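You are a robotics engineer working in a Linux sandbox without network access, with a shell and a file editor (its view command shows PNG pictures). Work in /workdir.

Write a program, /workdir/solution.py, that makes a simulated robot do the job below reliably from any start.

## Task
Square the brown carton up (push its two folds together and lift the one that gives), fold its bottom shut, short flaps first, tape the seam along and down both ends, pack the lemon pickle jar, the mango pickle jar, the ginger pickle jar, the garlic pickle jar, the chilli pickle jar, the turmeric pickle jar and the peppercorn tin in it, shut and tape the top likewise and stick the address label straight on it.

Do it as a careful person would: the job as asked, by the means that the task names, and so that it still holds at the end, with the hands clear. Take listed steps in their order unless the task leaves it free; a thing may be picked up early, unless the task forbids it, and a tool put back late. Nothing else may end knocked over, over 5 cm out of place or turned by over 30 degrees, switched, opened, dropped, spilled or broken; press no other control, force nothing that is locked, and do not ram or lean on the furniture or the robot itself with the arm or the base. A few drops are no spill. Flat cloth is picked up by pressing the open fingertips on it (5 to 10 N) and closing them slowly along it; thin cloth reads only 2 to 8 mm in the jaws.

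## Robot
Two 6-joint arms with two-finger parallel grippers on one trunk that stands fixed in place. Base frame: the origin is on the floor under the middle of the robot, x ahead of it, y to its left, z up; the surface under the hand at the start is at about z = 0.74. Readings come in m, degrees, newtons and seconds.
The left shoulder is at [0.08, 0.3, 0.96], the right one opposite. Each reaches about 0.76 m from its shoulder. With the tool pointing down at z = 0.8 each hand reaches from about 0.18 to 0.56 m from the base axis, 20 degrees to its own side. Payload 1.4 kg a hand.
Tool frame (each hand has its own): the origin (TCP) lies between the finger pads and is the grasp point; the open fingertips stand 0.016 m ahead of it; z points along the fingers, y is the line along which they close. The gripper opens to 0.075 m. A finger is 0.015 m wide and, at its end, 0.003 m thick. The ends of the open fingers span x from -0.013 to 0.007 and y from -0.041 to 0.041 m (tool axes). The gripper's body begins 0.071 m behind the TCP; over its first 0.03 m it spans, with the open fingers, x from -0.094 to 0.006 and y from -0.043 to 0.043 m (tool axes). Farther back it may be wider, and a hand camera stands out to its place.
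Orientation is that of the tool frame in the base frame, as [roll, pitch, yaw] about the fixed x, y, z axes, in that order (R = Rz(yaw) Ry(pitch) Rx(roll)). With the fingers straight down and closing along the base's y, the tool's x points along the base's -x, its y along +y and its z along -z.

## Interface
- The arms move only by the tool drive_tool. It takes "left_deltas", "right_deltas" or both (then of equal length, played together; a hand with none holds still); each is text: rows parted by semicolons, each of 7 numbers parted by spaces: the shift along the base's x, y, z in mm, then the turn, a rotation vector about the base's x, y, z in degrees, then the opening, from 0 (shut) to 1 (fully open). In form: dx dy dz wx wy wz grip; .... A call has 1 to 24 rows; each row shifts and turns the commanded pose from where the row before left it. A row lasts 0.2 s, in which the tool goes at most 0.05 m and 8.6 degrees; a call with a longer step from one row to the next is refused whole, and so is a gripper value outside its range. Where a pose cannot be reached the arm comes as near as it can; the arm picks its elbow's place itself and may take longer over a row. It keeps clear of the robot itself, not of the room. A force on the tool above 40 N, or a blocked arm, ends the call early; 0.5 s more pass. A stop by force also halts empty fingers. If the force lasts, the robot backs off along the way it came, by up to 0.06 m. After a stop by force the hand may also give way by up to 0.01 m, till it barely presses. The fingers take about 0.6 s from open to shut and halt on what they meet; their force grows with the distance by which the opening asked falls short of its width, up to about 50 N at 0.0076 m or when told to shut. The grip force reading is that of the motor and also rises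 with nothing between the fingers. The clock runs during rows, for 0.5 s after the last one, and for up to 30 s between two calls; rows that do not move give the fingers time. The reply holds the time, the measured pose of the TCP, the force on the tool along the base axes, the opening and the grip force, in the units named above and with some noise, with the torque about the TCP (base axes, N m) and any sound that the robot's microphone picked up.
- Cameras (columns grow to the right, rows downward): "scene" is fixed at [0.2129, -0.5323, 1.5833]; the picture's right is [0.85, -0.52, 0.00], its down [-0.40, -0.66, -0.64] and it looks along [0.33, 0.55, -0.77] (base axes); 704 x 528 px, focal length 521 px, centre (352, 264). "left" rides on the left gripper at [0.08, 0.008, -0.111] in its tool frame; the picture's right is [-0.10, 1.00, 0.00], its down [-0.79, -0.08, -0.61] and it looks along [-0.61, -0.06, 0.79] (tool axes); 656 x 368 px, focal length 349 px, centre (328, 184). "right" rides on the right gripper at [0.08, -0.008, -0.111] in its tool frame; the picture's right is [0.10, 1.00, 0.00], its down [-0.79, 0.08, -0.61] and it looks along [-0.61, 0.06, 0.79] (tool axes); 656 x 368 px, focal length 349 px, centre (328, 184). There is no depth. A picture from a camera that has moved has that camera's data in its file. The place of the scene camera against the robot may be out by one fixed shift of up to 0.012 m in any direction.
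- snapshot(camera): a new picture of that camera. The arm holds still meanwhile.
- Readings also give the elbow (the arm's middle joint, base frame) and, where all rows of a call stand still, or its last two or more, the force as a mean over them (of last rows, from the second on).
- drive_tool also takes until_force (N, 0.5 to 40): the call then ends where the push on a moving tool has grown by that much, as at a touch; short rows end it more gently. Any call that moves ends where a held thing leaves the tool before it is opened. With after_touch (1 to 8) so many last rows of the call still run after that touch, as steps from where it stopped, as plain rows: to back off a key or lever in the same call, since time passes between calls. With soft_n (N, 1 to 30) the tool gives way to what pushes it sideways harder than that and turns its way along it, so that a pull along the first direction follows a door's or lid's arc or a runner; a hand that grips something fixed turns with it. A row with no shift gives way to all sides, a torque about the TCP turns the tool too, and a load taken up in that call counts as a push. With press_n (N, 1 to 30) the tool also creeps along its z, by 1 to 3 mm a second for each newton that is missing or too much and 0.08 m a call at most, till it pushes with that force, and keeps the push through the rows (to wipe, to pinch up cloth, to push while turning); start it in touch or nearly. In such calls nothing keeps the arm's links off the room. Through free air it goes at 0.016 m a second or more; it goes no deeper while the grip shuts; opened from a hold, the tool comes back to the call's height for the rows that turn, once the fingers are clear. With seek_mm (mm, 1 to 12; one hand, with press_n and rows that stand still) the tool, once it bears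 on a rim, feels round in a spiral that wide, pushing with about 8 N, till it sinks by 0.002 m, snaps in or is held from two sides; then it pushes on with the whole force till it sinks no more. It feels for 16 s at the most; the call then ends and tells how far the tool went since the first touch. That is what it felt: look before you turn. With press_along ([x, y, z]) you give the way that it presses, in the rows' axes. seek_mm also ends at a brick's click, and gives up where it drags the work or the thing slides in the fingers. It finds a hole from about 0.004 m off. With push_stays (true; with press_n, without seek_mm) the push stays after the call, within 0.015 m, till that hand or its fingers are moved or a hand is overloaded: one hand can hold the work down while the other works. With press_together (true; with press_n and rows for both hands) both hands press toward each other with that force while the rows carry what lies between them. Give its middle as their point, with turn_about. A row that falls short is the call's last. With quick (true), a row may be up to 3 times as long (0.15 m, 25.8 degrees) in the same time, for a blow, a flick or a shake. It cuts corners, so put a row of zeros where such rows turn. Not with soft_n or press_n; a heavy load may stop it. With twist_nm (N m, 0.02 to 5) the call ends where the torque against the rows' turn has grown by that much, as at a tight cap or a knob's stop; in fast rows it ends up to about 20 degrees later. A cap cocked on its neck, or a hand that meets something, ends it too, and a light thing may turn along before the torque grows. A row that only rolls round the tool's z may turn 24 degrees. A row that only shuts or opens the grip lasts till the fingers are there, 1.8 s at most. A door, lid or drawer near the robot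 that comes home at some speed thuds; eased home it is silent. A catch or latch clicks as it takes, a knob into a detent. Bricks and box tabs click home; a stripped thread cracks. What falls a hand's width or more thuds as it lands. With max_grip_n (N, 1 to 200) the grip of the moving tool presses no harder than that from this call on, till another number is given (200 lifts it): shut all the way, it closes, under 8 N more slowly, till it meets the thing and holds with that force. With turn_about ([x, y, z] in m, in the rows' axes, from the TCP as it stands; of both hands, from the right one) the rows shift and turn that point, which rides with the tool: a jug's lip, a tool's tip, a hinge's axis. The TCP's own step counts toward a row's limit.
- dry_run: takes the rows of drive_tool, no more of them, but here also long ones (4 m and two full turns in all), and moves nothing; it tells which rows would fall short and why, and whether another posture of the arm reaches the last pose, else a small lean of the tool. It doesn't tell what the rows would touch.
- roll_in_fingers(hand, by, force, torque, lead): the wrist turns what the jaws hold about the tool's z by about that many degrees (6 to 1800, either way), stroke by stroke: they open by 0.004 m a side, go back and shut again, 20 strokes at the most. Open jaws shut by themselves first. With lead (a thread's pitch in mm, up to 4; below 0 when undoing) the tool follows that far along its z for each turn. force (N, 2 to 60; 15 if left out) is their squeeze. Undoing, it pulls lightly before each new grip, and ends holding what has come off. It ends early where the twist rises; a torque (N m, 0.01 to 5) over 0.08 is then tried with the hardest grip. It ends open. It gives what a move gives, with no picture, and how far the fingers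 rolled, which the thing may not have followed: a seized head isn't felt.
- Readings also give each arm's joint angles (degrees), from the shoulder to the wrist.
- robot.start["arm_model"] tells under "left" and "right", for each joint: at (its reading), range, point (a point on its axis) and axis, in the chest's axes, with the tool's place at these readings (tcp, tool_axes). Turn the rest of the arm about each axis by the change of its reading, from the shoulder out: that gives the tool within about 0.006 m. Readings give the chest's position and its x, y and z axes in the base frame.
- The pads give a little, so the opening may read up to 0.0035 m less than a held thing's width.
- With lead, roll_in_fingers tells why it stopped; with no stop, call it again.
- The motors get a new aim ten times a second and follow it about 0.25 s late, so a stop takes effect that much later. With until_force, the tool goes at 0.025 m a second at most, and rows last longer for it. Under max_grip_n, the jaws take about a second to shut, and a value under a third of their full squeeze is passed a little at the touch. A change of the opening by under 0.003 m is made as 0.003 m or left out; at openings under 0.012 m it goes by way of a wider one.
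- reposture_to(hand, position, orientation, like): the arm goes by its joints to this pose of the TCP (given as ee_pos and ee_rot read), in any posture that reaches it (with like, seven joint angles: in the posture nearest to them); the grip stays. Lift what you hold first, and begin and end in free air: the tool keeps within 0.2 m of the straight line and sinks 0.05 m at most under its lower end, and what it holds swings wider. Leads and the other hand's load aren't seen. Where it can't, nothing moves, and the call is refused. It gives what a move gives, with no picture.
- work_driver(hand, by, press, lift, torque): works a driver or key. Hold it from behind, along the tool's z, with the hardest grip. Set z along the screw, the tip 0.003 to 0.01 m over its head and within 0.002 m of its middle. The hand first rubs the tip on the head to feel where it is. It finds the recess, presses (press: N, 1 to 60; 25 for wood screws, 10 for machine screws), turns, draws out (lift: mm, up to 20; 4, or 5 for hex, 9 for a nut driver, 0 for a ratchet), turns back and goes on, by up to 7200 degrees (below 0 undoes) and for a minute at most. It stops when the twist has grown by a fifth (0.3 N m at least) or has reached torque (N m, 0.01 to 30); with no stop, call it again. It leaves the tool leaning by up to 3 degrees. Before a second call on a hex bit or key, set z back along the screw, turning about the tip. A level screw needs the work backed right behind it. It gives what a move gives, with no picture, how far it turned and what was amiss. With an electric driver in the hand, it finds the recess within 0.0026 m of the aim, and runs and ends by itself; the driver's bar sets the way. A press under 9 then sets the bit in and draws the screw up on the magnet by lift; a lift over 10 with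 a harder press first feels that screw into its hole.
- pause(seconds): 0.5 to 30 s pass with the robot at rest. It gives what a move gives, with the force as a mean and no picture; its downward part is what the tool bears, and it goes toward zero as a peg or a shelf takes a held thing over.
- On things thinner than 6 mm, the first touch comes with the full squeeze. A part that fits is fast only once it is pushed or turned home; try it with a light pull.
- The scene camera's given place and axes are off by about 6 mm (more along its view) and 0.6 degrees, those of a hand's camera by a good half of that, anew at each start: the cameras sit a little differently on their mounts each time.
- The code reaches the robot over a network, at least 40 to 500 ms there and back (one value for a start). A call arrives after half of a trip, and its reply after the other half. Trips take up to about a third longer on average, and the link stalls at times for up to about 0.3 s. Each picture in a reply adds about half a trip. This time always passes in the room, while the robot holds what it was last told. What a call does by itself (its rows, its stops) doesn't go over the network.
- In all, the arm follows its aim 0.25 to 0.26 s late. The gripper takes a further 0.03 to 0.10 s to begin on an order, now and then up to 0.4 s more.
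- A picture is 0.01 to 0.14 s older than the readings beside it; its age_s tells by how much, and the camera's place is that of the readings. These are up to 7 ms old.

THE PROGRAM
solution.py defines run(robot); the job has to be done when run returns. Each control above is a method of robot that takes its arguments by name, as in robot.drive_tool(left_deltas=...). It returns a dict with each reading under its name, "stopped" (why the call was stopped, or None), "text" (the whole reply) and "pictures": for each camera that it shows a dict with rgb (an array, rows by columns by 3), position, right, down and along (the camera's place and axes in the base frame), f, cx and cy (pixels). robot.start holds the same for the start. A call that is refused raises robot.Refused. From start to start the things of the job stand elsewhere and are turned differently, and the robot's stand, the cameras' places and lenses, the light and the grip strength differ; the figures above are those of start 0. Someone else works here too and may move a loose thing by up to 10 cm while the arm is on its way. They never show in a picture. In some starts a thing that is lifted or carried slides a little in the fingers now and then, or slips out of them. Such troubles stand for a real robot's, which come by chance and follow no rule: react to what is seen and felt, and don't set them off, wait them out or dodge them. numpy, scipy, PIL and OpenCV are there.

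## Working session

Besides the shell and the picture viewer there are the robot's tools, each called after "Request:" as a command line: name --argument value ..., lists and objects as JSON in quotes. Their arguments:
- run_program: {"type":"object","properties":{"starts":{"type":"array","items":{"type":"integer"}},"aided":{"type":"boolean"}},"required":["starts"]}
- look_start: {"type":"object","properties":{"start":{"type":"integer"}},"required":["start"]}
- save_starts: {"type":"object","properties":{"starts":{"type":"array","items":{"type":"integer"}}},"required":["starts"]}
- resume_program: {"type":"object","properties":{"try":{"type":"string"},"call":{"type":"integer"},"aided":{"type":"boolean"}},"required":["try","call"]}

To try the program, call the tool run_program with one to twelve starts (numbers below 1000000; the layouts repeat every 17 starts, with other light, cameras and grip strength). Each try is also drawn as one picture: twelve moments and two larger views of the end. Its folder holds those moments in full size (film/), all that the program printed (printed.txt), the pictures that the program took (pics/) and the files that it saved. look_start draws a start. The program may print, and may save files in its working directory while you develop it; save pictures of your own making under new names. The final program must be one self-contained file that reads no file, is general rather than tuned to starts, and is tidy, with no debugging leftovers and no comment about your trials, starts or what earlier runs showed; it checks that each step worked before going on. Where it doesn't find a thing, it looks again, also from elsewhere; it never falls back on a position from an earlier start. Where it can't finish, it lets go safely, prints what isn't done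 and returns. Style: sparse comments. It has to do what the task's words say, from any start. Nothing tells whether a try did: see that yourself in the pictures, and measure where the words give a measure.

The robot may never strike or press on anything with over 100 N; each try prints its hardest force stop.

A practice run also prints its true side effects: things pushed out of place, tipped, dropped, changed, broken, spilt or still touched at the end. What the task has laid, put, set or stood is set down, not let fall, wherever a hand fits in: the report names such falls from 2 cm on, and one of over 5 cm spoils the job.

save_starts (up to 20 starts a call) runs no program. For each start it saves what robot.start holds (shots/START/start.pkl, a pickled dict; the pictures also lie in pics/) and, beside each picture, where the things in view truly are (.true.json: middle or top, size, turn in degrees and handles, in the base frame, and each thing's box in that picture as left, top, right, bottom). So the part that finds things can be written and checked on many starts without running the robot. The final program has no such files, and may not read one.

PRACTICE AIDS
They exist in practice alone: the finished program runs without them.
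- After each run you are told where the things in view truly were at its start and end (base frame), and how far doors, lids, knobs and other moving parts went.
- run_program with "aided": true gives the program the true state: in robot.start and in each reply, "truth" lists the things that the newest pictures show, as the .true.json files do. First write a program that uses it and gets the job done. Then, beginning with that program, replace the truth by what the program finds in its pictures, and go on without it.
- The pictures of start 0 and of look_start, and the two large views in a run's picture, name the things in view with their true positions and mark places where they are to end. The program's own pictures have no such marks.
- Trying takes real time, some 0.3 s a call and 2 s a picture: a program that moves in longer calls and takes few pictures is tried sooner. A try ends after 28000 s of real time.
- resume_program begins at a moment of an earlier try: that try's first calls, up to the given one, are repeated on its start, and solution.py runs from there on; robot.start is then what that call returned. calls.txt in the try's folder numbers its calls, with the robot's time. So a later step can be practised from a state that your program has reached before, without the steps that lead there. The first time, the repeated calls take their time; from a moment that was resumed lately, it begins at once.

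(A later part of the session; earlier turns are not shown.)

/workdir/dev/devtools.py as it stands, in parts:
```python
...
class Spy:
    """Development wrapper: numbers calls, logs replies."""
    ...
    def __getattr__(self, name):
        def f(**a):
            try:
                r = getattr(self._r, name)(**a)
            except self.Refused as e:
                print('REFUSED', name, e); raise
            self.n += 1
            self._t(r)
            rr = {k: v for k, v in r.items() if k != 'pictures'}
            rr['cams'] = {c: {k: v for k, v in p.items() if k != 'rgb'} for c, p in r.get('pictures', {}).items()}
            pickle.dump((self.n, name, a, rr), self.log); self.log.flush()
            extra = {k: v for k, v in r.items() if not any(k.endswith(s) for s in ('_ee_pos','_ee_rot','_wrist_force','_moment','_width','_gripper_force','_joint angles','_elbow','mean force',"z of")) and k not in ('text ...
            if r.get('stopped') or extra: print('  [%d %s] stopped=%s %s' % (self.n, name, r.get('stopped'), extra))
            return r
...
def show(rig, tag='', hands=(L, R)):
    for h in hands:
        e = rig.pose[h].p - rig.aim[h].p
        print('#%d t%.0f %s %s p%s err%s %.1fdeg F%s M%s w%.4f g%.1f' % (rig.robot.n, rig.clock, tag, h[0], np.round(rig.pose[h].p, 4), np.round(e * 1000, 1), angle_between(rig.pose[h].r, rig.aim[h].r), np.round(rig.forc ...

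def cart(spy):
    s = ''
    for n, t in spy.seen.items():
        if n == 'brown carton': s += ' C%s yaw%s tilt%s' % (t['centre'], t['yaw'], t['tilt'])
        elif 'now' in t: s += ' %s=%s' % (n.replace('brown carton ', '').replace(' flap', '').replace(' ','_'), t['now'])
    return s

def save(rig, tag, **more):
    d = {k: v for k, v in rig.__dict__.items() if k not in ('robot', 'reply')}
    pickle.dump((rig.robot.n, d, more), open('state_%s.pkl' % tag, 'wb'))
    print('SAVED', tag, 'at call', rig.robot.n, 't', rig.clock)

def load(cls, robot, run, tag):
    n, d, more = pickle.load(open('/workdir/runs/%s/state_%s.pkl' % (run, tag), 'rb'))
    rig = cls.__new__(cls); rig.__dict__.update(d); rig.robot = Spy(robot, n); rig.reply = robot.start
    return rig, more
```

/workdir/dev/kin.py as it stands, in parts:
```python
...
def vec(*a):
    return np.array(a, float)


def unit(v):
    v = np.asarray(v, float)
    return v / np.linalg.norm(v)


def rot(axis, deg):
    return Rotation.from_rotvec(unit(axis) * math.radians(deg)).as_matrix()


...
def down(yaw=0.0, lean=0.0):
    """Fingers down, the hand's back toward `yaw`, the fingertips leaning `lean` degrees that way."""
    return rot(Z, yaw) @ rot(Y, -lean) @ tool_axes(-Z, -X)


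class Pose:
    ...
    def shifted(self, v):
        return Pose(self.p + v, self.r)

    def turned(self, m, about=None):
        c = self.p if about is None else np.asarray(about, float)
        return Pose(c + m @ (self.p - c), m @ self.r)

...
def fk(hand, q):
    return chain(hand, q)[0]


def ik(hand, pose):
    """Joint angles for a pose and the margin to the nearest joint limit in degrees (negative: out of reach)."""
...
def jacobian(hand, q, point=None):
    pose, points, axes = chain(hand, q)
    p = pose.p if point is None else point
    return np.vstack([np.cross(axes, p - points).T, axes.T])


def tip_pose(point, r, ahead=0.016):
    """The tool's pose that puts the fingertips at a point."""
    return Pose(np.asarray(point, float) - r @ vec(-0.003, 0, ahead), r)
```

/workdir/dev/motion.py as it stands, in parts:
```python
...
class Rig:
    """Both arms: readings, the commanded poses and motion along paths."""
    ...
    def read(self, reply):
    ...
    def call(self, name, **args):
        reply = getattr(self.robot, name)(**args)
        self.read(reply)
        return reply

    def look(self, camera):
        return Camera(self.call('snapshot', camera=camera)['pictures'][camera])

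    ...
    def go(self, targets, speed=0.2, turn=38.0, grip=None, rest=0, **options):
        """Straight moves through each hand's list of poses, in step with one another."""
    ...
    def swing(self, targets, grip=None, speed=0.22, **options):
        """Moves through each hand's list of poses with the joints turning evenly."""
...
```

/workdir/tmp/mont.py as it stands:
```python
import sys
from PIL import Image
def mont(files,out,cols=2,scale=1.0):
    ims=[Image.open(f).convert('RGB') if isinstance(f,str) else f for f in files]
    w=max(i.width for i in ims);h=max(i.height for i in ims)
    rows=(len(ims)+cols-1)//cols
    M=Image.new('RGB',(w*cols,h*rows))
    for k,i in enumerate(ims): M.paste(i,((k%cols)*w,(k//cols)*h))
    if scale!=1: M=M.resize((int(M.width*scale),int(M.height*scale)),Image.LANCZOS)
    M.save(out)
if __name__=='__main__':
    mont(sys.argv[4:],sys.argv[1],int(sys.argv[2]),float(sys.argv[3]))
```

```bash
cd /workdir; head -12 runs/005_start6/printed.txt | cut -c1-200; cat runs/005_start6/calls.txt | head -8; cd runs/005_start6/pics; ls *.png;  python3 /workdir/tmp/mont.py /workdir/tmp/a.png 2 1 $(ls *_left.png *_right.png | sed -n 5,8p)
```

```text
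#1 t2  l p[0.4322 0.1656 0.8768] err[-4.8  2.8  2.3] 0.7deg F[-3.7  0.5 -0.8] M[ 0.08  0.04 -0.01] w0.0000 g44.3
#1 t2  r p[ 0.4305 -0.2658  0.8775] err[-1.5 -0.5  1.8] 0.7deg F[-6.2  1.5  0. ] M[-0.08  0.03 -0.07] w0.0000 g44.4
#2 t3 place l p[0.4377 0.1648 0.8692] err[0.7 2.  4.7] 0.9deg F[-0.1  1.1  2.1] M[ 0.05  0.04 -0.06] w0.0000 g44.7
  [6 drive_tool] stopped=stopped in row 1 (left hand): the force on the tool changed by as much as was asked; the commanded pose now lies on the row's line, as far along as the tool got {'stopped in r
#6 t8 touch l p[0.4411 0.1646 0.7593] err[4.1 1.8 0. ] 1.1deg F[ 0.4  0.  -0.1] M[ 0.03  0.01 -0.02] w0.0000 g44.9
  [7 drive_tool] stopped=stopped in row 1 (right hand): the force on the tool changed by as much as was asked; the commanded pose now lies on the row's line, as far along as the tool got {'stopped in 
#7 t10 touch r p[ 0.4381 -0.267   0.754 ] err[ 6.1 -1.7  0. ] 1.7deg F[-0.3 -0.2 -0.9] M[-0.03 -0.01  0.  ] w0.0000 g44.8
SAVED touch at call 9 t 10.4
#10 t13 push l p[0.4391 0.1503 0.7608] err[2.1 3.5 1.5] 0.6deg F[-3.   1.   1.2] M[-0.03  0.01 -0.06] w0.0000 g45.0
#10 t13 push r p[ 0.4374 -0.2439  0.7543] err[ 5.4 -4.6 -0.7] 1.3deg F[ 1.3 -0.5 -0.3] M[0.02 0.02 0.  ] w0.0000 g44.8
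 right_wall=2.0 left_wall=2.0 back_wall=178.0 right_top=-0.0 left_top=0.0 right_bottom=-0.0 left_bottom=0.0
#13 t16 th8 l p[0.4392 0.1502 0.7609] err[2.2 3.4 1.6] 0.7deg F[-2.4  1.   0.9] M[-0.01  0.06 -0.04] w0.0000 g45.3
1 2.3 s drive_tool
2 3.3 s reposture_to
3 3.5 s snapshot
4 4.0 s snapshot
5 5.9 s drive_tool
6 7.9 s drive_tool
7 10.4 s drive_tool
8 10.7 s snapshot
000_left.png
000_right.png
000_scene.png
003_left.png
004_right.png
009_left.png
010_right.png
013_left.png
014_right.png
016_scene.png
018_scene.png
020_scene.png
022_scene.png
024_scene.png
025_left.png
026_right.png
```

View /workdir/tmp/a.png

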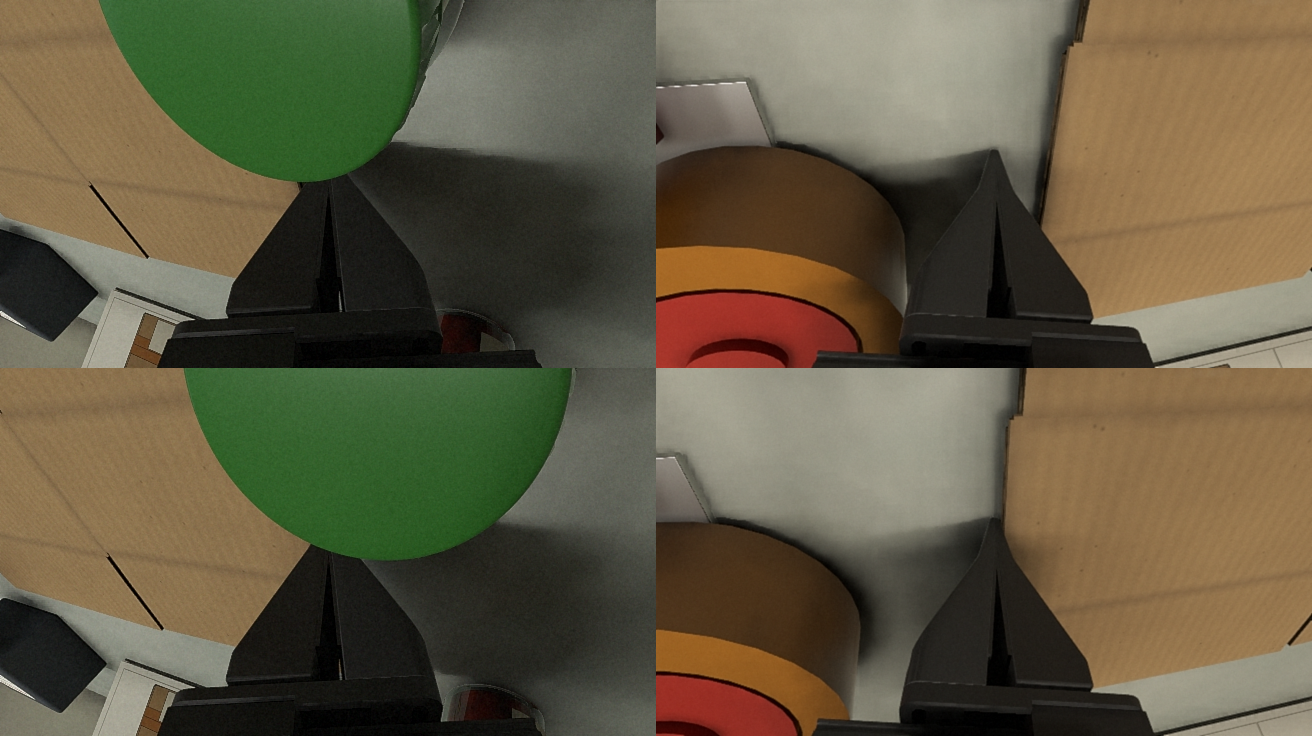

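```bash
cd /workdir; python3 - <<'E'
s=open('dev/devtools.py').read()
s=s.replace("if r.get('stopped') or extra: print('  [%d %s] stopped=%s %s' % (self.n, name, r.get('stopped'), extra))",
"""extra = {k: v for k, v in extra.items() if not k.startswith('stopped')}
            st = r.get('stopped')
            if st and 'as much as was asked' in st: st = None
            if st or extra: print('  [%d %s] %s %s' % (self.n, name, (st or '')[:150], str(extra)[:250] if extra else ''))""")
open('dev/devtools.py','w').write(s)
E
cat > /workdir/solution.py <<'E'
import sys; sys.path.insert(0,'/workdir/dev')
from motion import *
from devtools import *
def run(robot):
    g,_=load(Rig,robot,'005_start6','touch')
    g.go({L:g.aim[L].shifted((0,-0.030,0)),R:g.aim[R].shifted((0,0.036,0.001))},speed=0.03,rest=2); show(g,'push')
    g.go({L:g.aim[L].shifted((0,-0.006,0)),R:g.aim[R].shifted((0,0.006,0.0))},speed=0.03,rest=2); show(g,'push')
    p0=g.aim[R]
    for th in (8,15,30,45,60):
        t=math.radians(th)
        g.go({R:p0.shifted((0,0.16*(1-math.cos(t)),0.16*math.sin(t)))},speed=0.04,rest=2); show(g,'th%d'%th,[R])
        g.look(R); print(cart(g.robot))
        save(g,'th%d'%th)
    g.look(L)
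E
```

```text
(no output)
```

Request:
resume_program --try "005_start6" --call 9 --aided true

```text
start 6: the program ran to its end; ended at 28 s after 13 calls; force stops 0; side effects: pc carton right is still touched; pc carton left is still touched; picture: runs/006_start6/film.png
truly, at the start (base frame, m): brown carton middle [0.435, 0.03, 0.742], turned -90.0 degrees; lemon pickle jar middle [0.26, 0.24, 0.775], turned -124.0 degrees; brown carton inside top [0.393, 0.03, 0.823], turned -90.0 degrees; mango pickle jar middle [0.376, 0.186, 0.775], turned -51.0 degrees; ginger pickle jar middle [0.609, 0.344, 0.775], turned -44.0 degrees; garlic pickle jar middle [0.402, 0.403, 0.775], turned 85.0 degrees; chilli pickle jar middle [0.565, 0.22, 0.775], turned 149.0 degrees; turmeric pickle jar middle [0.604, 0.131, 0.775], turned -24.0 degrees; peppercorn tin middle [0.643, 0.263, 0.766], turned 78.0 degrees; address label middle [0.65, -0.31, 0.815], turned -90.0 degrees; brown carton back bottom flap middle [0.346, -0.13, 0.751], turned to 0.0 degrees (shut 90.0, open 0.0); brown carton front bottom flap middle [0.346, 0.03, 0.742], turned to 0.0 degrees (shut 90.0, open 0.0); brown carton left bottom flap middle [0.35, 0.06, 0.748], turned to 0.0 degrees (shut 90.0, open 0.0); brown carton right bottom flap middle [0.35, -0.16, 0.745], turned to -0.0 degrees (shut 90.0, open 0.0); brown carton back wall middle [0.435, -0.13, 0.751], turned to 178.0 degrees (shut 90.0, open 0.0); brown carton left wall middle [0.435, 0.06, 0.748], turned to 2.0 degrees (shut 90.0, open 0.0)
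truly, at the end (base frame, m): mango pickle jar middle [0.376, 0.186, 0.775], turned -51.0 degrees; chilli pickle jar middle [0.565, 0.22, 0.775], turned 149.0 degrees; turmeric pickle jar middle [0.604, 0.131, 0.775], turned -24.0 degrees; address label middle [0.65, -0.31, 0.815], turned -90.0 degrees; brown carton left wall middle [0.436, 0.071, 0.776], turned to 2.0 degrees (shut 90.0, open 0.0); brown carton right wall middle [0.428, -0.136, 0.849], turned to 2.0 degrees (shut 90.0, open 0.0); brown carton left top flap middle [0.521, 0.068, 0.776], turned to 0.0 degrees (shut 90.0, open 0.0); brown carton back wall middle [0.429, -0.106, 0.845], turned to 178.0 degrees (shut 90.0, open 0.0); brown carton right top flap middle [0.513, -0.139, 0.849], turned to -0.0 degrees (shut 90.0, open 0.0); brown carton left bottom flap middle [0.351, 0.074, 0.776], turned to 0.0 degrees (shut 90.0, open 0.0); brown carton right bottom flap middle [0.343, -0.133, 0.849], turned to -0.0 degrees (shut 90.0, open 0.0); brown carton front top flap middle [0.523, 0.037, 0.78], turned to 0.0 degrees (shut 90.0, open 0.0); brown carton back top flap middle [0.518, -0.109, 0.845], turned to 0.0 degrees (shut 90.0, open 0.0); brown carton back bottom flap middle [0.341, -0.103, 0.845], turned to 0.0 degrees (shut 90.0, open 0.0); red tape gun middle [0.433, -0.37, 0.769], turned 0.0 degrees; label feeder middle [0.676, -0.31, 0.777], turned -90.0 degrees
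truly, parts that move: brown carton back bottom flap turns from 90 (shut) to 0 (open) degrees: 0 at the start, 0 to 0 on the way, 0 at the end; brown carton front bottom flap turns from 90 (shut) to 0 (open) degrees: 0 at the start, 0 to 0 on the way, 0 at the end; brown carton left bottom flap turns from 90 (shut) to 0 (open) degrees: 0 at the start, 0 to 0 on the way, 0 at the end; brown carton right bottom flap turns from 90 (shut) to 0 (open) degrees: -0 at the start, -0 to -0 on the way, -0 at the end; brown carton back wall turns from 90 (shut) to 0 (open) degrees: 178 at the start, 178 to 178 on the way, 178 at the end; brown carton left wall turns from 90 (shut) to 0 (open) degrees: 2 at the start, 2 to 2 on the way, 2 at the end; brown carton right wall turns from 90 (shut) to 0 (open) degrees: 2 at the start, 2 to 2 on the way, 2 at the end; brown carton left top flap turns from 90 (shut) to 0 (open) degrees: 0 at the start, 0 to 0 on the way, 0 at the end
#10 t14 push l p[0.439  0.1447 0.7611] err[ 2.  11.9  1.8] 1.5deg F[-3.8  4.2  2.9] M[-0.01 -0.05 -0.02] w0.0000 g45.2
#10 t14 push r p[ 0.4374 -0.2424  0.7543] err[  5.4 -13.1  -0.7] 2.0deg F[-0.7 -3.5  2.4] M[ 0.1  -0.03  0.08] w0.0000 g44.5
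#11 t15 push l p[0.4392 0.144  0.7611] err[ 2.2 17.2  1.8] 2.7deg F[-5.   5.1  1.9] M[-0.08  0.02  0.  ] w0.0000 g44.9
#11 t15 push r p[ 0.4378 -0.2416  0.7543] err[  5.8 -18.3  -0.7] 3.1deg F[ 0.7 -4.5  1.6] M[ 0.09 -0.1   0.08] w0.0000 g45.0
#12 t17 th8 r p[ 0.4328 -0.2409  0.7645] err[  0.8 -19.1 -12.8] 3.6deg F[-0.5 -3.9 -2.4] M[ 0.05 -0.08  0.06] w0.0000 g44.3
 C[0.435, 0.029, 0.744] yaw-91.0 tilt1 right_wall=2.0 left_wall=2.0 back_wall=178.0 left_top=0.0 right_top=-0.0 right_bottom=-0.0
SAVED th8 at call 13 t 17.0
#14 t19 th15 r p[ 0.4324 -0.2396  0.7835] err[  0.4 -21.7 -12.9] 3.9deg F[-0.2 -4.8 -2.6] M[ 0.06 -0.06  0.07] w0.0000 g44.1
 C[0.435, 0.029, 0.75] yaw-91.0 tilt4 right_wall=2.0 left_wall=2.0 back_wall=178.0 left_top=0.0 right_top=-0.0 right_bottom=-0.0
SAVED th15 at call 15 t 19.2
#16 t22 th30 r p[ 0.4329 -0.2326  0.8225] err[  0.9 -30.7 -12.5] 5.8deg F[-0.6 -6.7 -1.4] M[ 0.02 -0.03  0.07] w0.0000 g45.0
 C[0.435, 0.031, 0.761] yaw-91.0 tilt10 left_wall=2.0 right_wall=2.0 back_wall=178.0 left_top=0.0 right_top=-0.0 left_bottom=0.0
SAVED th30 at call 17 t 21.9
#18 t25 th45 r p[ 0.4318 -0.2214  0.8578] err[ -0.2 -44.9 -10.3] 8.8deg F[-1.7 -9.  -0.1] M[-0.05  0.02  0.11] w0.0000 g44.5
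 C[0.435, 0.034, 0.771] yaw-92.0 tilt16 left_wall=2.0 right_wall=2.0 left_top=0.0 back_wall=178.0 right_top=-0.0 left_bottom=0.0
SAVED th45 at call 19 t 24.8
#20 t28 th60 r p[ 0.4303 -0.2054  0.8888] err[ -1.7 -62.1  -4.8] 12.0deg F[ -2.  -12.5   2.2] M[-0.08  0.02  0.12] w0.0000 g44.6
 C[0.435, 0.04, 0.78] yaw-92.0 tilt20 left_wall=2.0 right_wall=2.0 left_top=0.0 back_wall=178.0 right_top=-0.0 left_bottom=0.0
SAVED th60 at call 21 t 27.5
```

```bash
cd /workdir/dev; python3 - <<'E'
from viz import *
for tag in ('th8','th30','th45','th60'):
    n,d,_=pickle.load(open('../runs/006_start6/state_%s.pkl'%tag,'rb'))
    for h in (L,R):
        qa=ik(h,d['aim'][h])[0];q=ik(h,d['pose'][h])[0]
        J=jacobian(h,q);tau=J.T@np.r_[d['force'][h],d['moment'][h]]
        print(tag,h,'dq',(q-qa).round(2),'tau',tau.round(2),'K',(tau/np.radians(q-qa)).round(0))
E
```

```text
th8 left dq [ 1.41 -0.86  0.26  1.25  2.63  1.06] tau [1.09 0.15 1.46 1.18 0.31 0.17] K [ 44. -10. 321.  54.   7.   9.]
th8 right dq [-1.23  1.18  0.69 -1.63 -3.59 -1.11] tau [-1.38  0.92  0.64  0.03 -0.66 -0.26] K [64. 45. 53. -1. 10. 13.]
th30 left dq [ 1.4  -0.97  0.33  1.22  2.96  0.98] tau [ 1.46 -0.23  1.46  1.31  0.39  0.22] K [ 60.  13. 251.  61.   8.  13.]
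th30 right dq [-1.95  1.01  0.7  -0.54 -5.69 -1.8 ] tau [-2.39  0.67  0.7   0.23 -1.1  -0.37] K [ 70.  38.  57. -25.  11.  12.]
th45 left dq [ 1.4  -0.86  0.14  1.42  3.34  1.02] tau [ 1.71 -0.36  1.26  1.2   0.49  0.22] K [ 70.  24. 526.  49.   8.  12.]
th45 right dq [-2.67  0.73  0.53  1.34 -8.48 -2.71] tau [-3.1   0.4   1.04  0.78 -1.47 -0.5 ] K [ 67.  31. 112.  33.  10.  11.]
th60 left dq [ 1.56 -0.9   0.18  1.48  4.05  1.04] tau [ 1.99 -0.79  0.98  1.16  0.51  0.18] K [ 73.  50. 306.  45.   7.  10.]
th60 right dq [ -3.59  -0.06   0.49   3.87 -11.31  -3.74] tau [-4.33 -0.41  0.94  1.28 -2.01 -0.67] K [ 69. 393. 110.  19.  10.  10.]
```

```bash
cd /workdir; cat >> dev/kin.py <<'E'


STIFFNESS = vec(80, 80, 80, 20, 10, 10)


def loaded(hand, pose, force, point=None):
    """The command that makes the soft arm push with a force while it stands at the pose."""
    q = ik(hand, pose)[0]
    torque = jacobian(hand, q, point)[:3].T @ np.asarray(force, float)
    return fk(hand, q + np.degrees(torque / STIFFNESS))
E
cat > /workdir/solution.py <<'E'
import sys; sys.path.insert(0,'/workdir/dev')
from motion import *
from devtools import *
def run(robot):
    g,_=load(Rig,robot,'005_start6','touch')
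    pl=g.aim[L].shifted((0,-0.018,0.0)); pr=g.aim[R].shifted((0,0.023,0.002))
    for F in (4,10,14,18,22,26,30):
        g.go({L:loaded(L,pl,(0,-F,-2)),R:loaded(R,pr,(0,F,0))},speed=0.04,rest=2); show(g,'F%d'%F)
        g.look(R); print(cart(g.robot))
        if g.pose[R].p[1]-g.pose[L].p[1]>-0.365: break
    g.look(L); g.look('scene')
E
```

```text
(no output)
```

Request:
resume_program --try "005_start6" --call 9 --aided true

```text
start 6: the program ran to its end; ended at 28 s after 16 calls; force stops 0; side effects: pc carton is still touched; pc carton left is still touched; pc carton right is still touched; picture: runs/007_start6/film.png
truly, at the start (base frame, m): brown carton middle [0.435, 0.03, 0.742], turned -90.0 degrees; lemon pickle jar middle [0.26, 0.24, 0.775], turned -124.0 degrees; brown carton inside top [0.393, 0.03, 0.823], turned -90.0 degrees; mango pickle jar middle [0.376, 0.186, 0.775], turned -51.0 degrees; ginger pickle jar middle [0.609, 0.344, 0.775], turned -44.0 degrees; garlic pickle jar middle [0.402, 0.403, 0.775], turned 85.0 degrees; chilli pickle jar middle [0.565, 0.22, 0.775], turned 149.0 degrees; turmeric pickle jar middle [0.604, 0.131, 0.775], turned -24.0 degrees; peppercorn tin middle [0.643, 0.263, 0.766], turned 78.0 degrees; address label middle [0.65, -0.31, 0.815], turned -90.0 degrees; brown carton back bottom flap middle [0.346, -0.13, 0.751], turned to 0.0 degrees (shut 90.0, open 0.0); brown carton front bottom flap middle [0.346, 0.03, 0.742], turned to 0.0 degrees (shut 90.0, open 0.0); brown carton left bottom flap middle [0.35, 0.06, 0.748], turned to 0.0 degrees (shut 90.0, open 0.0); brown carton right bottom flap middle [0.35, -0.16, 0.745], turned to -0.0 degrees (shut 90.0, open 0.0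); brown carton back wall middle [0.435, -0.13, 0.751], turned to 178.0 degrees (shut 90.0, open 0.0); brown carton left wall middle [0.435, 0.06, 0.748], turned to 2.0 degrees (shut 90.0, open 0.0)
truly, at the end (base frame, m): lemon pickle jar middle [0.26, 0.24, 0.775], turned -124.0 degrees; mango pickle jar middle [0.376, 0.186, 0.775], turned -51.0 degrees; ginger pickle jar middle [0.609, 0.344, 0.775], turned -44.0 degrees; garlic pickle jar middle [0.402, 0.403, 0.775], turned 85.0 degrees; chilli pickle jar middle [0.565, 0.22, 0.775], turned 149.0 degrees; turmeric pickle jar middle [0.604, 0.131, 0.775], turned -24.0 degrees; peppercorn tin middle [0.643, 0.263, 0.766], turned 78.0 degrees; address label middle [0.65, -0.31, 0.815], turned -90.0 degrees; brown carton right wall middle [0.43, -0.16, 0.745], turned to 2.0 degrees (shut 90.0, open 0.0); brown carton left wall middle [0.433, 0.061, 0.749], turned to 2.0 degrees (shut 90.0, open 0.0); brown carton back wall middle [0.431, -0.129, 0.752], turned to 178.0 degrees (shut 90.0, open 0.0); brown carton left top flap middle [0.518, 0.06, 0.749], turned to 0.0 degrees (shut 90.0, open 0.0); brown carton right bottom flap middle [0.345, -0.159, 0.745], turned to -0.0 degrees (shut 90.0, open 0.0); brown carton left bottom flap middle [0.348, 0.062, 0.749], turned to 0.0 degrees (shut 90.0, open 0.0); red tape gun middle [0.433, -0.37, 0.769], turned 0.0 degrees; brown carton back top flap middle [0.519, -0.13, 0.752], turned to 0.0 degrees (shut 90.0, open 0.0)
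truly, parts that move: brown carton back bottom flap turns from 90 (shut) to 0 (open) degrees: 0 at the start, 0 to 0 on the way, 0 at the end; brown carton front bottom flap turns from 90 (shut) to 0 (open) degrees: 0 at the start, 0 to 0 on the way, 0 at the end; brown carton left bottom flap turns from 90 (shut) to 0 (open) degrees: 0 at the start, 0 to 0 on the way, 0 at the end; brown carton right bottom flap turns from 90 (shut) to 0 (open) degrees: -0 at the start, -0 to -0 on the way, -0 at the end; brown carton back wall turns from 90 (shut) to 0 (open) degrees: 178 at the start, 178 to 178 on the way, 178 at the end; brown carton left wall turns from 90 (shut) to 0 (open) degrees: 2 at the start, 2 to 2 on the way, 2 at the end; brown carton right wall turns from 90 (shut) to 0 (open) degrees: 2 at the start, 2 to 2 on the way, 2 at the end; brown carton left top flap turns from 90 (shut) to 0 (open) degrees: 0 at the start, 0 to 0 on the way, 0 at the end
#10 t14 F4 l p[0.4372 0.1459 0.7611] err[ 4.2 14.7  1.5] 2.3deg F[-3.1  4.5  1.7] M[-0.08 -0.02 -0.01] w0.0000 g44.5
#10 t14 F4 r p[ 0.4372 -0.2418  0.7557] err[  6.  -17.6  -3.5] 3.1deg F[-2.6 -4.   0. ] M[ 0.07 -0.05  0.06] w0.0000 g45.1
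 right_wall=2.0 left_wall=2.0 back_wall=178.0 left_top=0.0 right_bottom=-0.0 left_bottom=0.0 back_top=0.0
#12 t16 F10 l p[0.4365 0.1444 0.7614] err[ 6.8 37.4 -8.4] 7.3deg F[-1.4 10.   1.9] M[-0.06 -0.03  0.03] w0.0000 g44.8
#12 t16 F10 r p[ 0.4376 -0.2397  0.7557] err[  8.7 -42.2  -9.7] 8.4deg F[-1.8 -9.7 -0.7] M[ 0.06 -0.11  0.07] w0.0000 g44.9
 right_wall=2.0 left_wall=2.0 back_wall=178.0 left_top=0.0 right_bottom=-0.0 left_bottom=0.0 back_top=0.0
#14 t18 F14 l p[0.4358 0.1435 0.7621] err[  9.1  52.1 -15.1] 10.5deg F[-4.5 12.9  1.2] M[-0.04 -0.04  0.08] w0.0000 g44.7
#14 t18 F14 r p[ 0.437  -0.2383  0.7561] err[ 10.2 -58.1 -14.4] 12.1deg F[ -0.9 -13.2  -0.6] M[-0.01 -0.11  0.09] w0.0000 g44.4
 right_wall=2.0 left_wall=2.0 back_wall=178.0 left_top=0.0 right_bottom=-0.0 left_bottom=0.0 back_top=0.0
#16 t20 F18 l p[0.4354 0.1425 0.7624] err[ 12.2  66.1 -22.8] 13.8deg F[ 1.8 16.5  0.7] M[0.05 0.06 0.04] w0.0000 g44.6
#16 t20 F18 r p[ 0.4369 -0.2367  0.7561] err[ 12.8 -73.5 -20.2] 15.6deg F[  0.3 -16.8  -1. ] M[-0.05 -0.1   0.08] w0.0000 g45.2
 right_wall=2.0 left_wall=2.0 back_wall=178.0 left_top=0.0 right_bottom=-0.0 left_bottom=0.0 back_top=0.0
#18 t23 F22 l p[0.4341 0.1417 0.7628] err[ 15.   79.9 -30.8] 17.2deg F[-1.4 20.1  0.7] M[0.05 0.   0.11] w0.0000 g44.0
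#18 t23 F22 r p[ 0.4357 -0.2352  0.7565] err[ 14.8 -88.5 -26.3] 19.1deg F[  1.3 -20.4  -1. ] M[-0.05 -0.14  0.16] w0.0000 g44.3
 right_wall=2.0 left_wall=2.0 back_wall=178.0 left_top=0.0 right_bottom=-0.0 left_bottom=0.0 back_top=0.0
#20 t25 F26 l p[0.4333 0.1406 0.7632] err[ 18.8  92.8 -39.3] 20.6deg F[-2.  24.4  0.7] M[ 0.09 -0.03  0.09] w0.0000 g44.0
#20 t25 F26 r p[ 0.4348 -0.2338  0.7568] err[  17.6 -103.   -33.2] 22.7deg F[ -2.  -23.6  -0.9] M[-0.11 -0.2   0.11] w0.0000 g44.1
 right_wall=2.0 left_wall=2.0 back_wall=178.0 left_top=0.0 right_bottom=-0.0 left_bottom=0.0 back_top=0.0
#22 t27 F30 l p[0.4324 0.1395 0.7639] err[ 23.1 105.  -47.9] 23.9deg F[ 3.  26.6 -0.5] M[ 0.17 -0.02  0.04] w0.0000 g44.2
#22 t27 F30 r p[ 0.4344 -0.2322  0.7569] err[  21.3 -116.8  -40.8] 26.3deg F[  2.  -26.9  -1.3] M[-0.2  -0.19  0.14] w0.0000 g44.6
 right_wall=2.0 left_wall=2.0 back_wall=178.0 left_top=0.0 right_bottom=-0.0 left_bottom=0.0 back_top=0.0
```

```bash
cat > /workdir/solution.py <<'E'
import sys; sys.path.insert(0,'/workdir/dev')
from motion import *
from devtools import *
def run(robot):
    g,_=load(Rig,robot,'005_start6','touch')
    pl0=g.aim[L].shifted((0,-0.018,0.0)); pr0=g.aim[R].shifted((0,0.023,0.002))
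    def gap(): return np.linalg.norm(g.pose[R].p-g.pose[L].p)
    for dz,lean in ((0,0),(0,-14),(0.006,10)):
        pl=pl0; pr=pr0.turned(rot(X,lean),pr0@vec(0,0,0.016)).shifted((0,0,dz))
        g.go({L:pl,R:pr.shifted((0,-0.012,0.003))},speed=0.04)
        g.go({L:loaded(L,pl,(0,-4,-2)),R:loaded(R,pr,(0,4,0))},speed=0.04)
        F=22
        pl=pl.shifted((0,-0.005,0));pr=pr.shifted((0,0.005,0))
        for lift in (0,0.01,0.025,0.05):
            u=unit((0,0.38,-lift))
            g.go({L:loaded(L,pl,-F*u-2*Z),R:loaded(R,pr.shifted((0,0,lift)),F*u+2.5*Z*(lift>0))},speed=0.05,rest=2)
            print(dz,lean,lift,'gap %.4f'%gap(),g.pose[L].p,g.pose[R].p,g.force[R])
            if gap()<0.36: break
        g.look(R); print(cart(g.robot))
        if gap()<0.36: break
        g.go({L:loaded(L,pl,(0,-4,-2)),R:loaded(R,pr,(0,4,0))},speed=0.06)
    g.look(L); g.look('scene')
E
```

```text
(no output)
```

Request:
resume_program --try "005_start6" --call 9 --aided true

```text
start 6: the program ran to its end; ended at 48 s after 22 calls; force stops 0; side effects: none; picture: runs/008_start6/film.png
truly, at the start (base frame, m): brown carton middle [0.435, 0.03, 0.742], turned -90.0 degrees; lemon pickle jar middle [0.26, 0.24, 0.775], turned -124.0 degrees; brown carton inside top [0.393, 0.03, 0.823], turned -90.0 degrees; mango pickle jar middle [0.376, 0.186, 0.775], turned -51.0 degrees; ginger pickle jar middle [0.609, 0.344, 0.775], turned -44.0 degrees; garlic pickle jar middle [0.402, 0.403, 0.775], turned 85.0 degrees; chilli pickle jar middle [0.565, 0.22, 0.775], turned 149.0 degrees; turmeric pickle jar middle [0.604, 0.131, 0.775], turned -24.0 degrees; peppercorn tin middle [0.643, 0.263, 0.766], turned 78.0 degrees; address label middle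 [0.65, -0.31, 0.815], turned -90.0 degrees; brown carton back bottom flap middle [0.346, -0.13, 0.751], turned to 0.0 degrees (shut 90.0, open 0.0); brown carton front bottom flap middle [0.346, 0.03, 0.742], turned to 0.0 degrees (shut 90.0, open 0.0); brown carton left bottom flap middle [0.35, 0.06, 0.748], turned to 0.0 degrees (shut 90.0, open 0.0); brown carton right bottom flap middle [0.35, -0.16, 0.745], turned to -0.0 degrees (shut 90.0, open 0.0); brown carton back wall middle [0.435, -0.13, 0.751], turned to 178.0 degrees (shut 90.0, open 0.0); brown carton left wall middle [0.435, 0.06, 0.748], turned to 2.0 degrees (shut 90.0, open 0.0)
truly, at the end (base frame, m): brown carton middle [0.43, -0.01, 0.742], turned -90.0 degrees; lemon pickle jar middle [0.26, 0.24, 0.775], turned -124.0 degrees; brown carton inside top [0.388, -0.01, 0.823], turned -90.0 degrees; mango pickle jar middle [0.376, 0.186, 0.775], turned -51.0 degrees; ginger pickle jar middle [0.609, 0.344, 0.775], turned -44.0 degrees; garlic pickle jar middle [0.402, 0.403, 0.775], turned 85.0 degrees; chilli pickle jar middle [0.565, 0.22, 0.775], turned 149.0 degrees; turmeric pickle jar middle [0.604, 0.131, 0.775], turned -24.0 degrees; peppercorn tin middle [0.643, 0.263, 0.766], turned 78.0 degrees; address label middle [0.65, -0.31, 0.815], turned -90.0 degrees; brown carton back wall middle [0.43, -0.17, 0.751], turned to 178.0 degrees (shut 90.0, open 0.0); brown carton left wall middle [0.43, 0.02, 0.748], turned to 2.0 degrees (shut 90.0, open 0.0); brown carton right wall middle [0.429, -0.2, 0.745], turned to 2.0 degrees (shut 90.0, open 0.0); brown carton left bottom flap middle [0.345, 0.021, 0.748], turned to 0.0 degrees (shut 90.0, open 0.0); brown carton back bottom flap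 middle [0.341, -0.169, 0.751], turned to 0.0 degrees (shut 90.0, open 0.0); brown carton back top flap middle [0.518, -0.17, 0.751], turned to 0.0 degrees (shut 90.0, open 0.0)
truly, parts that move: brown carton back bottom flap turns from 90 (shut) to 0 (open) degrees: 0 at the start, 0 to 0 on the way, 0 at the end; brown carton front bottom flap turns from 90 (shut) to 0 (open) degrees: 0 at the start, 0 to 0 on the way, 0 at the end; brown carton left bottom flap turns from 90 (shut) to 0 (open) degrees: 0 at the start, 0 to 0 on the way, 0 at the end; brown carton right bottom flap turns from 90 (shut) to 0 (open) degrees: -0 at the start, -0 to -0 on the way, 0 at the end; brown carton back wall turns from 90 (shut) to 0 (open) degrees: 178 at the start, 177.9 to 178 on the way, 178 at the end; brown carton left wall turns from 90 (shut) to 0 (open) degrees: 2 at the start, 2 to 2.1 on the way, 2 at the end; brown carton right wall turns from 90 (shut) to 0 (open) degrees: 2 at the start, 2 to 2.1 on the way, 2 at the end; brown carton left top flap turns from 90 (shut) to 0 (open) degrees: 0 at the start, 0 to 0 on the way, 0 at the end
0 0 0 gap 0.3758 [0.4341 0.1399 0.7629] [ 0.436  -0.2358  0.7563] [  3.91 -21.76  -1.27]
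0 0 0.01 gap 0.3757 [0.4338 0.1408 0.7633] [ 0.4326 -0.2349  0.7642] [  0.78 -20.99  -2.28]
0 0 0.025 gap 0.3754 [0.4342 0.1406 0.7633] [ 0.4315 -0.2345  0.7792] [ -0.3  -20.47  -2.15]
0 0 0.05 gap 0.3751 [0.4342 0.1396 0.7636] [ 0.4303 -0.2334  0.8031] [ -0.59 -20.1   -0.24]
 left_wall=2.0 right_wall=2.0 back_wall=178.0 left_top=0.0 right_bottom=-0.0 left_bottom=0.0 back_top=0.0
0 -14 0 gap 0.3720 [0.4364 0.1391 0.7628] [ 0.4308 -0.2329  0.7618] [ -2.21 -22.03   0.61]
0 -14 0.01 gap 0.3719 [0.4363 0.1391 0.7629] [ 0.4269 -0.2327  0.7661] [ -1.58 -21.09  -2.06]
0 -14 0.025 gap 0.3716 [0.4363 0.1392 0.763 ] [ 0.4243 -0.2319  0.779 ] [  0.8  -20.74  -1.81]
0 -14 0.05 gap 0.3714 [0.436  0.1384 0.7632] [ 0.422  -0.2305  0.8043] [ -0.28 -19.61  -0.05]
 right_wall=2.0 left_wall=2.0 back_wall=177.9 left_top=0.0 right_bottom=-0.0 left_bottom=0.0 back_top=0.0
0.006 10 0 gap 0.2178 [0.4205 0.0617 0.7911] [ 0.4271 -0.156   0.7954] [-0.94 -0.58  0.87]
 back_wall=178.0 left_wall=2.0 right_wall=2.0 left_bottom=0.0 back_bottom=0.0 back_top=0.0 right_bottom=0.0
```

```bash
cat > /workdir/solution.py <<'E'
import sys; sys.path.insert(0,'/workdir/dev')
from motion import *
from devtools import *
def run(robot):
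    g=Rig(Spy(robot))
    rl=down(0); rr=down(0)
    pl=tip_pose((0.29,0.04,0.76),rl); pr=tip_pose((0.44,-0.14,0.77),rr)
    g.swing({R:pr.shifted((0,0,0.1))},grip={R:0})
    g.swing({L:pl.shifted((0,0,0.1))},grip={L:0})
    g.go({L:pl,R:pr},speed=0.1)
    for h in (L,R):
        g.go({h:g.aim[h].shifted((0,0,-0.04))},until_force=4); show(g,'touch',[h])
    g.go({R:loaded(R,g.aim[R],(0,0,-8)),L:g.aim[L].shifted((0,0,0.012))},rest=2); show(g)
    g.look(L)
    g.go({L:g.aim[L].shifted((0.03,0,0))},until_force=4); show(g,'edge',[L])
    g.look(L)
    save(g,'edge')
    p0=g.pose[L]
    for a in (5,15,30,45,60,75):
        t=math.radians(a)
        g.go({L:loaded(L,p0.shifted((0.08*(1-math.cos(t)),0,0.08*math.sin(t))),5*vec(math.cos(t),0,-math.sin(t))+3*vec(math.sin(t),0,math.cos(t)))},speed=0.04,rest=2); show(g,'a%d'%a,[L])
        g.look(L); print(cart(g.robot))
    save(g,'up')
    g.go({L:g.aim[L].shifted((-0.08,0,0.02))},speed=0.05,rest=2)
    g.look(L); print(cart(g.robot))
    g.call('pause',seconds=5)
    g.look(L); print(cart(g.robot))
    save(g,'end')
E
```

```text
(no output)
```

Request:
run_program --starts '[6]' --aided true

```text
start 6: the program ran to its end; ended at 37 s after 25 calls; force stops 0; side effects: pc carton back is still touched; picture: runs/009_start6/film.png
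truly, at the start (base frame, m): brown carton middle [0.435, 0.03, 0.742], turned -90.0 degrees; lemon pickle jar middle [0.26, 0.24, 0.775], turned -124.0 degrees; brown carton inside top [0.393, 0.03, 0.823], turned -90.0 degrees; mango pickle jar middle [0.376, 0.186, 0.775], turned -51.0 degrees; ginger pickle jar middle [0.609, 0.344, 0.775], turned -44.0 degrees; garlic pickle jar middle [0.402, 0.403, 0.775], turned 85.0 degrees; chilli pickle jar middle [0.565, 0.22, 0.775], turned 149.0 degrees; turmeric pickle jar middle [0.604, 0.131, 0.775], turned -24.0 degrees; peppercorn tin middle [0.643, 0.263, 0.766], turned 78.0 degrees; address label middle [0.65, -0.31, 0.815], turned -90.0 degrees; brown carton back bottom flap middle [0.346, -0.13, 0.751], turned to 0.0 degrees (shut 90.0, open 0.0); brown carton front bottom flap middle [0.346, 0.03, 0.742], turned to 0.0 degrees (shut 90.0, open 0.0); brown carton left bottom flap middle [0.35, 0.06, 0.748], turned to 0.0 degrees (shut 90.0, open 0.0); brown carton right bottom flap middle [0.35, -0.16, 0.745], turned to -0.0 degrees (shut 90.0, open 0.0); brown carton back wall middle [0.435, -0.13, 0.751], turned to 178.0 degrees (shut 90.0, open 0.0); brown carton left wall middle [0.435, 0.06, 0.748], turned to 2.0 degrees (shut 90.0, open 0.0)
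truly, at the end (base frame, m): brown carton middle [0.44, 0.03, 0.745], turned -92.0 degrees; lemon pickle jar middle [0.26, 0.24, 0.775], turned -124.0 degrees; mango pickle jar middle [0.376, 0.186, 0.775], turned -51.0 degrees; ginger pickle jar middle [0.609, 0.344, 0.775], turned -44.0 degrees; chilli pickle jar middle [0.565, 0.22, 0.775], turned 149.0 degrees; turmeric pickle jar middle [0.604, 0.131, 0.775], turned -24.0 degrees; peppercorn tin middle [0.643, 0.263, 0.766], turned 78.0 degrees; address label middle [0.65, -0.31, 0.815], turned -90.0 degrees; brown carton back wall middle [0.435, -0.13, 0.75], turned to 178.0 degrees (shut 90.0, open 0.0); brown carton right wall middle [0.434, -0.16, 0.742], turned to 2.0 degrees (shut 90.0, open 0.0); brown carton right top flap middle [0.519, -0.163, 0.742], turned to 0.0 degrees (shut 90.0, open 0.0); brown carton back top flap middle [0.524, -0.133, 0.75], turned to 0.0 degrees (shut 90.0, open 0.0); brown carton right bottom flap middle [0.35, -0.158, 0.742], turned to 0.0 degrees (shut 90.0, open 0.0); brown carton back bottom flap middle [0.347, -0.128, 0.75], turned to 0.0 degrees (shut 90.0, open 0.0); brown carton left bottom flap middle [0.356, 0.062, 0.753], turned to 0.1 degrees (shut 90.0, open 0.0); brown carton front bottom flap middle [0.352, 0.032, 0.745], turned to -0.0 degrees (shut 90.0, open 0.0)
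truly, parts that move: brown carton back bottom flap turns from 90 (shut) to 0 (open) degrees: 0 at the start, 0 to 0 on the way, 0 at the end; brown carton front bottom flap turns from 90 (shut) to 0 (open) degrees: 0 at the start, 0 to 0 on the way, -0 at the end; brown carton left bottom flap turns from 90 (shut) to 0 (open) degrees: 0 at the start, 0 to 0.2 on the way, 0.1 at the end; brown carton right bottom flap turns from 90 (shut) to 0 (open) degrees: -0 at the start, -0 to -0 on the way, 0 at the end; brown carton back wall turns from 90 (shut) to 0 (open) degrees: 178 at the start, 178 to 178 on the way, 178 at the end; brown carton left wall turns from 90 (shut) to 0 (open) degrees: 2 at the start, 2 to 2 on the way, 2 at the end; brown carton right wall turns from 90 (shut) to 0 (open) degrees: 2 at the start, 2 to 2 on the way, 2 at the end; brown carton back top flap turns from 90 (shut) to 0 (open) degrees: 0 at the start, 0 to 0 on the way, 0 at the end
0.0365 0.7585] err[ 1.5 -3.5  0. ] 0.4deg F[-0.2 -0.7  1.1] M[0.03 0.01 0.  ] w0.0000 g45.7
#5 t11 touch r p[ 0.4432 -0.1368  0.7668] err[6.2 3.2 0. ] 1.6deg F[-0.1 -0.4  1.1] M[ 0.   -0.01  0.  ] w0.0000 g44.6
#6 t12  l p[0.2856 0.0396 0.7628] err[-1.4 -0.4 -7.7] 0.5deg F[ 0.4 -0.7 -2. ] M[-0.05  0.    0.03] w0.0000 g45.3
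#6 t12  r p[ 0.4432 -0.1371  0.7655] err[15.3  8.6 17.8] 3.9deg F[3.2 1.4 7.2] M[-0.04  0.04 -0.03] w0.0000 g45.4
#8 t14 edge l p[0.2892 0.0392 0.765 ] err[ 0.  -0.8 -5.5] 0.4deg F[ 1.2 -0.9  0. ] M[0.01 0.01 0.  ] w0.0000 g44.6
SAVED edge at call 9 t 13.7
#10 t16 a5 l p[0.3009 0.0406 0.7666] err[-16.    6.7 -13.9] 3.9deg F[-1.4  0.4 -2. ] M[-0.02  0.08  0.03] w0.0000 g44.7
 back_wall=178.0 right_wall=2.0 front_bottom=-0.0 left_bottom=0.2 right_top=0.0 back_top=0.0 right_bottom=0.0 back_bottom=0.0
#12 t18 a15 l p[0.3128 0.0348 0.7801] err[ -7.4  -0.6 -12.6] 1.7deg F[-0.3 -0.3 -2.5] M[-0.07  0.02  0.02] w0.0000 g45.9
 C[0.44, 0.03, 0.746] yaw-92.0 tilt2 back_wall=178.0 right_wall=2.0 front_bottom=-0.0 left_bottom=0.1 right_top=0.0 back_top=0.0 right_bottom=0.0
#14 t20 a30 l p[0.3214 0.0369 0.7959] err[ -6.6  -1.  -13.2] 1.4deg F[-1.   0.3 -2.2] M[-0.08  0.02  0.03] w0.0000 g45.1
 C[0.44, 0.03, 0.746] yaw-92.0 tilt2 back_wall=178.0 right_wall=2.0 front_bottom=-0.0 left_bottom=0.1 right_top=0.0 back_top=0.0 right_bottom=0.0
#16 t22 a45 l p[0.3339 0.0382 0.8114] err[ -4.9  -2.1 -10.8] 0.8deg F[-1.4  0.5 -1.4] M[-0.06 -0.02  0.05] w0.0000 g45.0
 C[0.44, 0.03, 0.746] yaw-92.0 tilt2 back_wall=178.0 right_wall=2.0 front_bottom=-0.0 left_bottom=0.1 right_top=0.0 back_top=0.0 right_bottom=0.0
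#18 t24 a60 l p[0.3499 0.0385 0.829 ] err[-1.8 -3.9 -2.1] 0.5deg F[-3.9  2.6  0.4] M[-0.04 -0.04  0.05] w0.0000 g45.1
 C[0.44, 0.03, 0.746] yaw-92.0 tilt2 back_wall=178.0 right_wall=2.0 left_bottom=0.1 front_bottom=-0.0 right_top=0.0 back_top=0.0 right_bottom=0.0
#20 t26 a75 l p[0.3649 0.0417 0.832 ] err[-1.  -2.2 -3.1] 0.5deg F[-4.8  3.2  0.2] M[-0.01 -0.03  0.03] w0.0000 g45.2
 C[0.44, 0.03, 0.746] yaw-92.0 tilt2 back_wall=178.0 right_wall=2.0 left_bottom=0.1 right_top=0.0 back_top=0.0 front_bottom=-0.0 right_bottom=0.0
SAVED up at call 21 t 26.5
 C[0.44, 0.03, 0.746] yaw-92.0 tilt2 back_wall=178.0 right_wall=2.0 right_top=0.0 back_top=0.0 right_bottom=0.0 back_bottom=0.0 left_bottom=0.1
 C[0.44, 0.03, 0.745] yaw-92.0 tilt2 back_wall=178.0 right_wall=2.0 right_top=0.0 back_top=0.0 right_bottom=0.0 back_bottom=0.0 left_bottom=0.1
SAVED end at call 25 t 36.1
```

```bash
cd /workdir/runs/009_start6/pics; python3 /workdir/tmp/mont.py /workdir/tmp/a.png 2 1 $(ls *_left.png | sed -n 3,6p)
```

```text
(no output)
```

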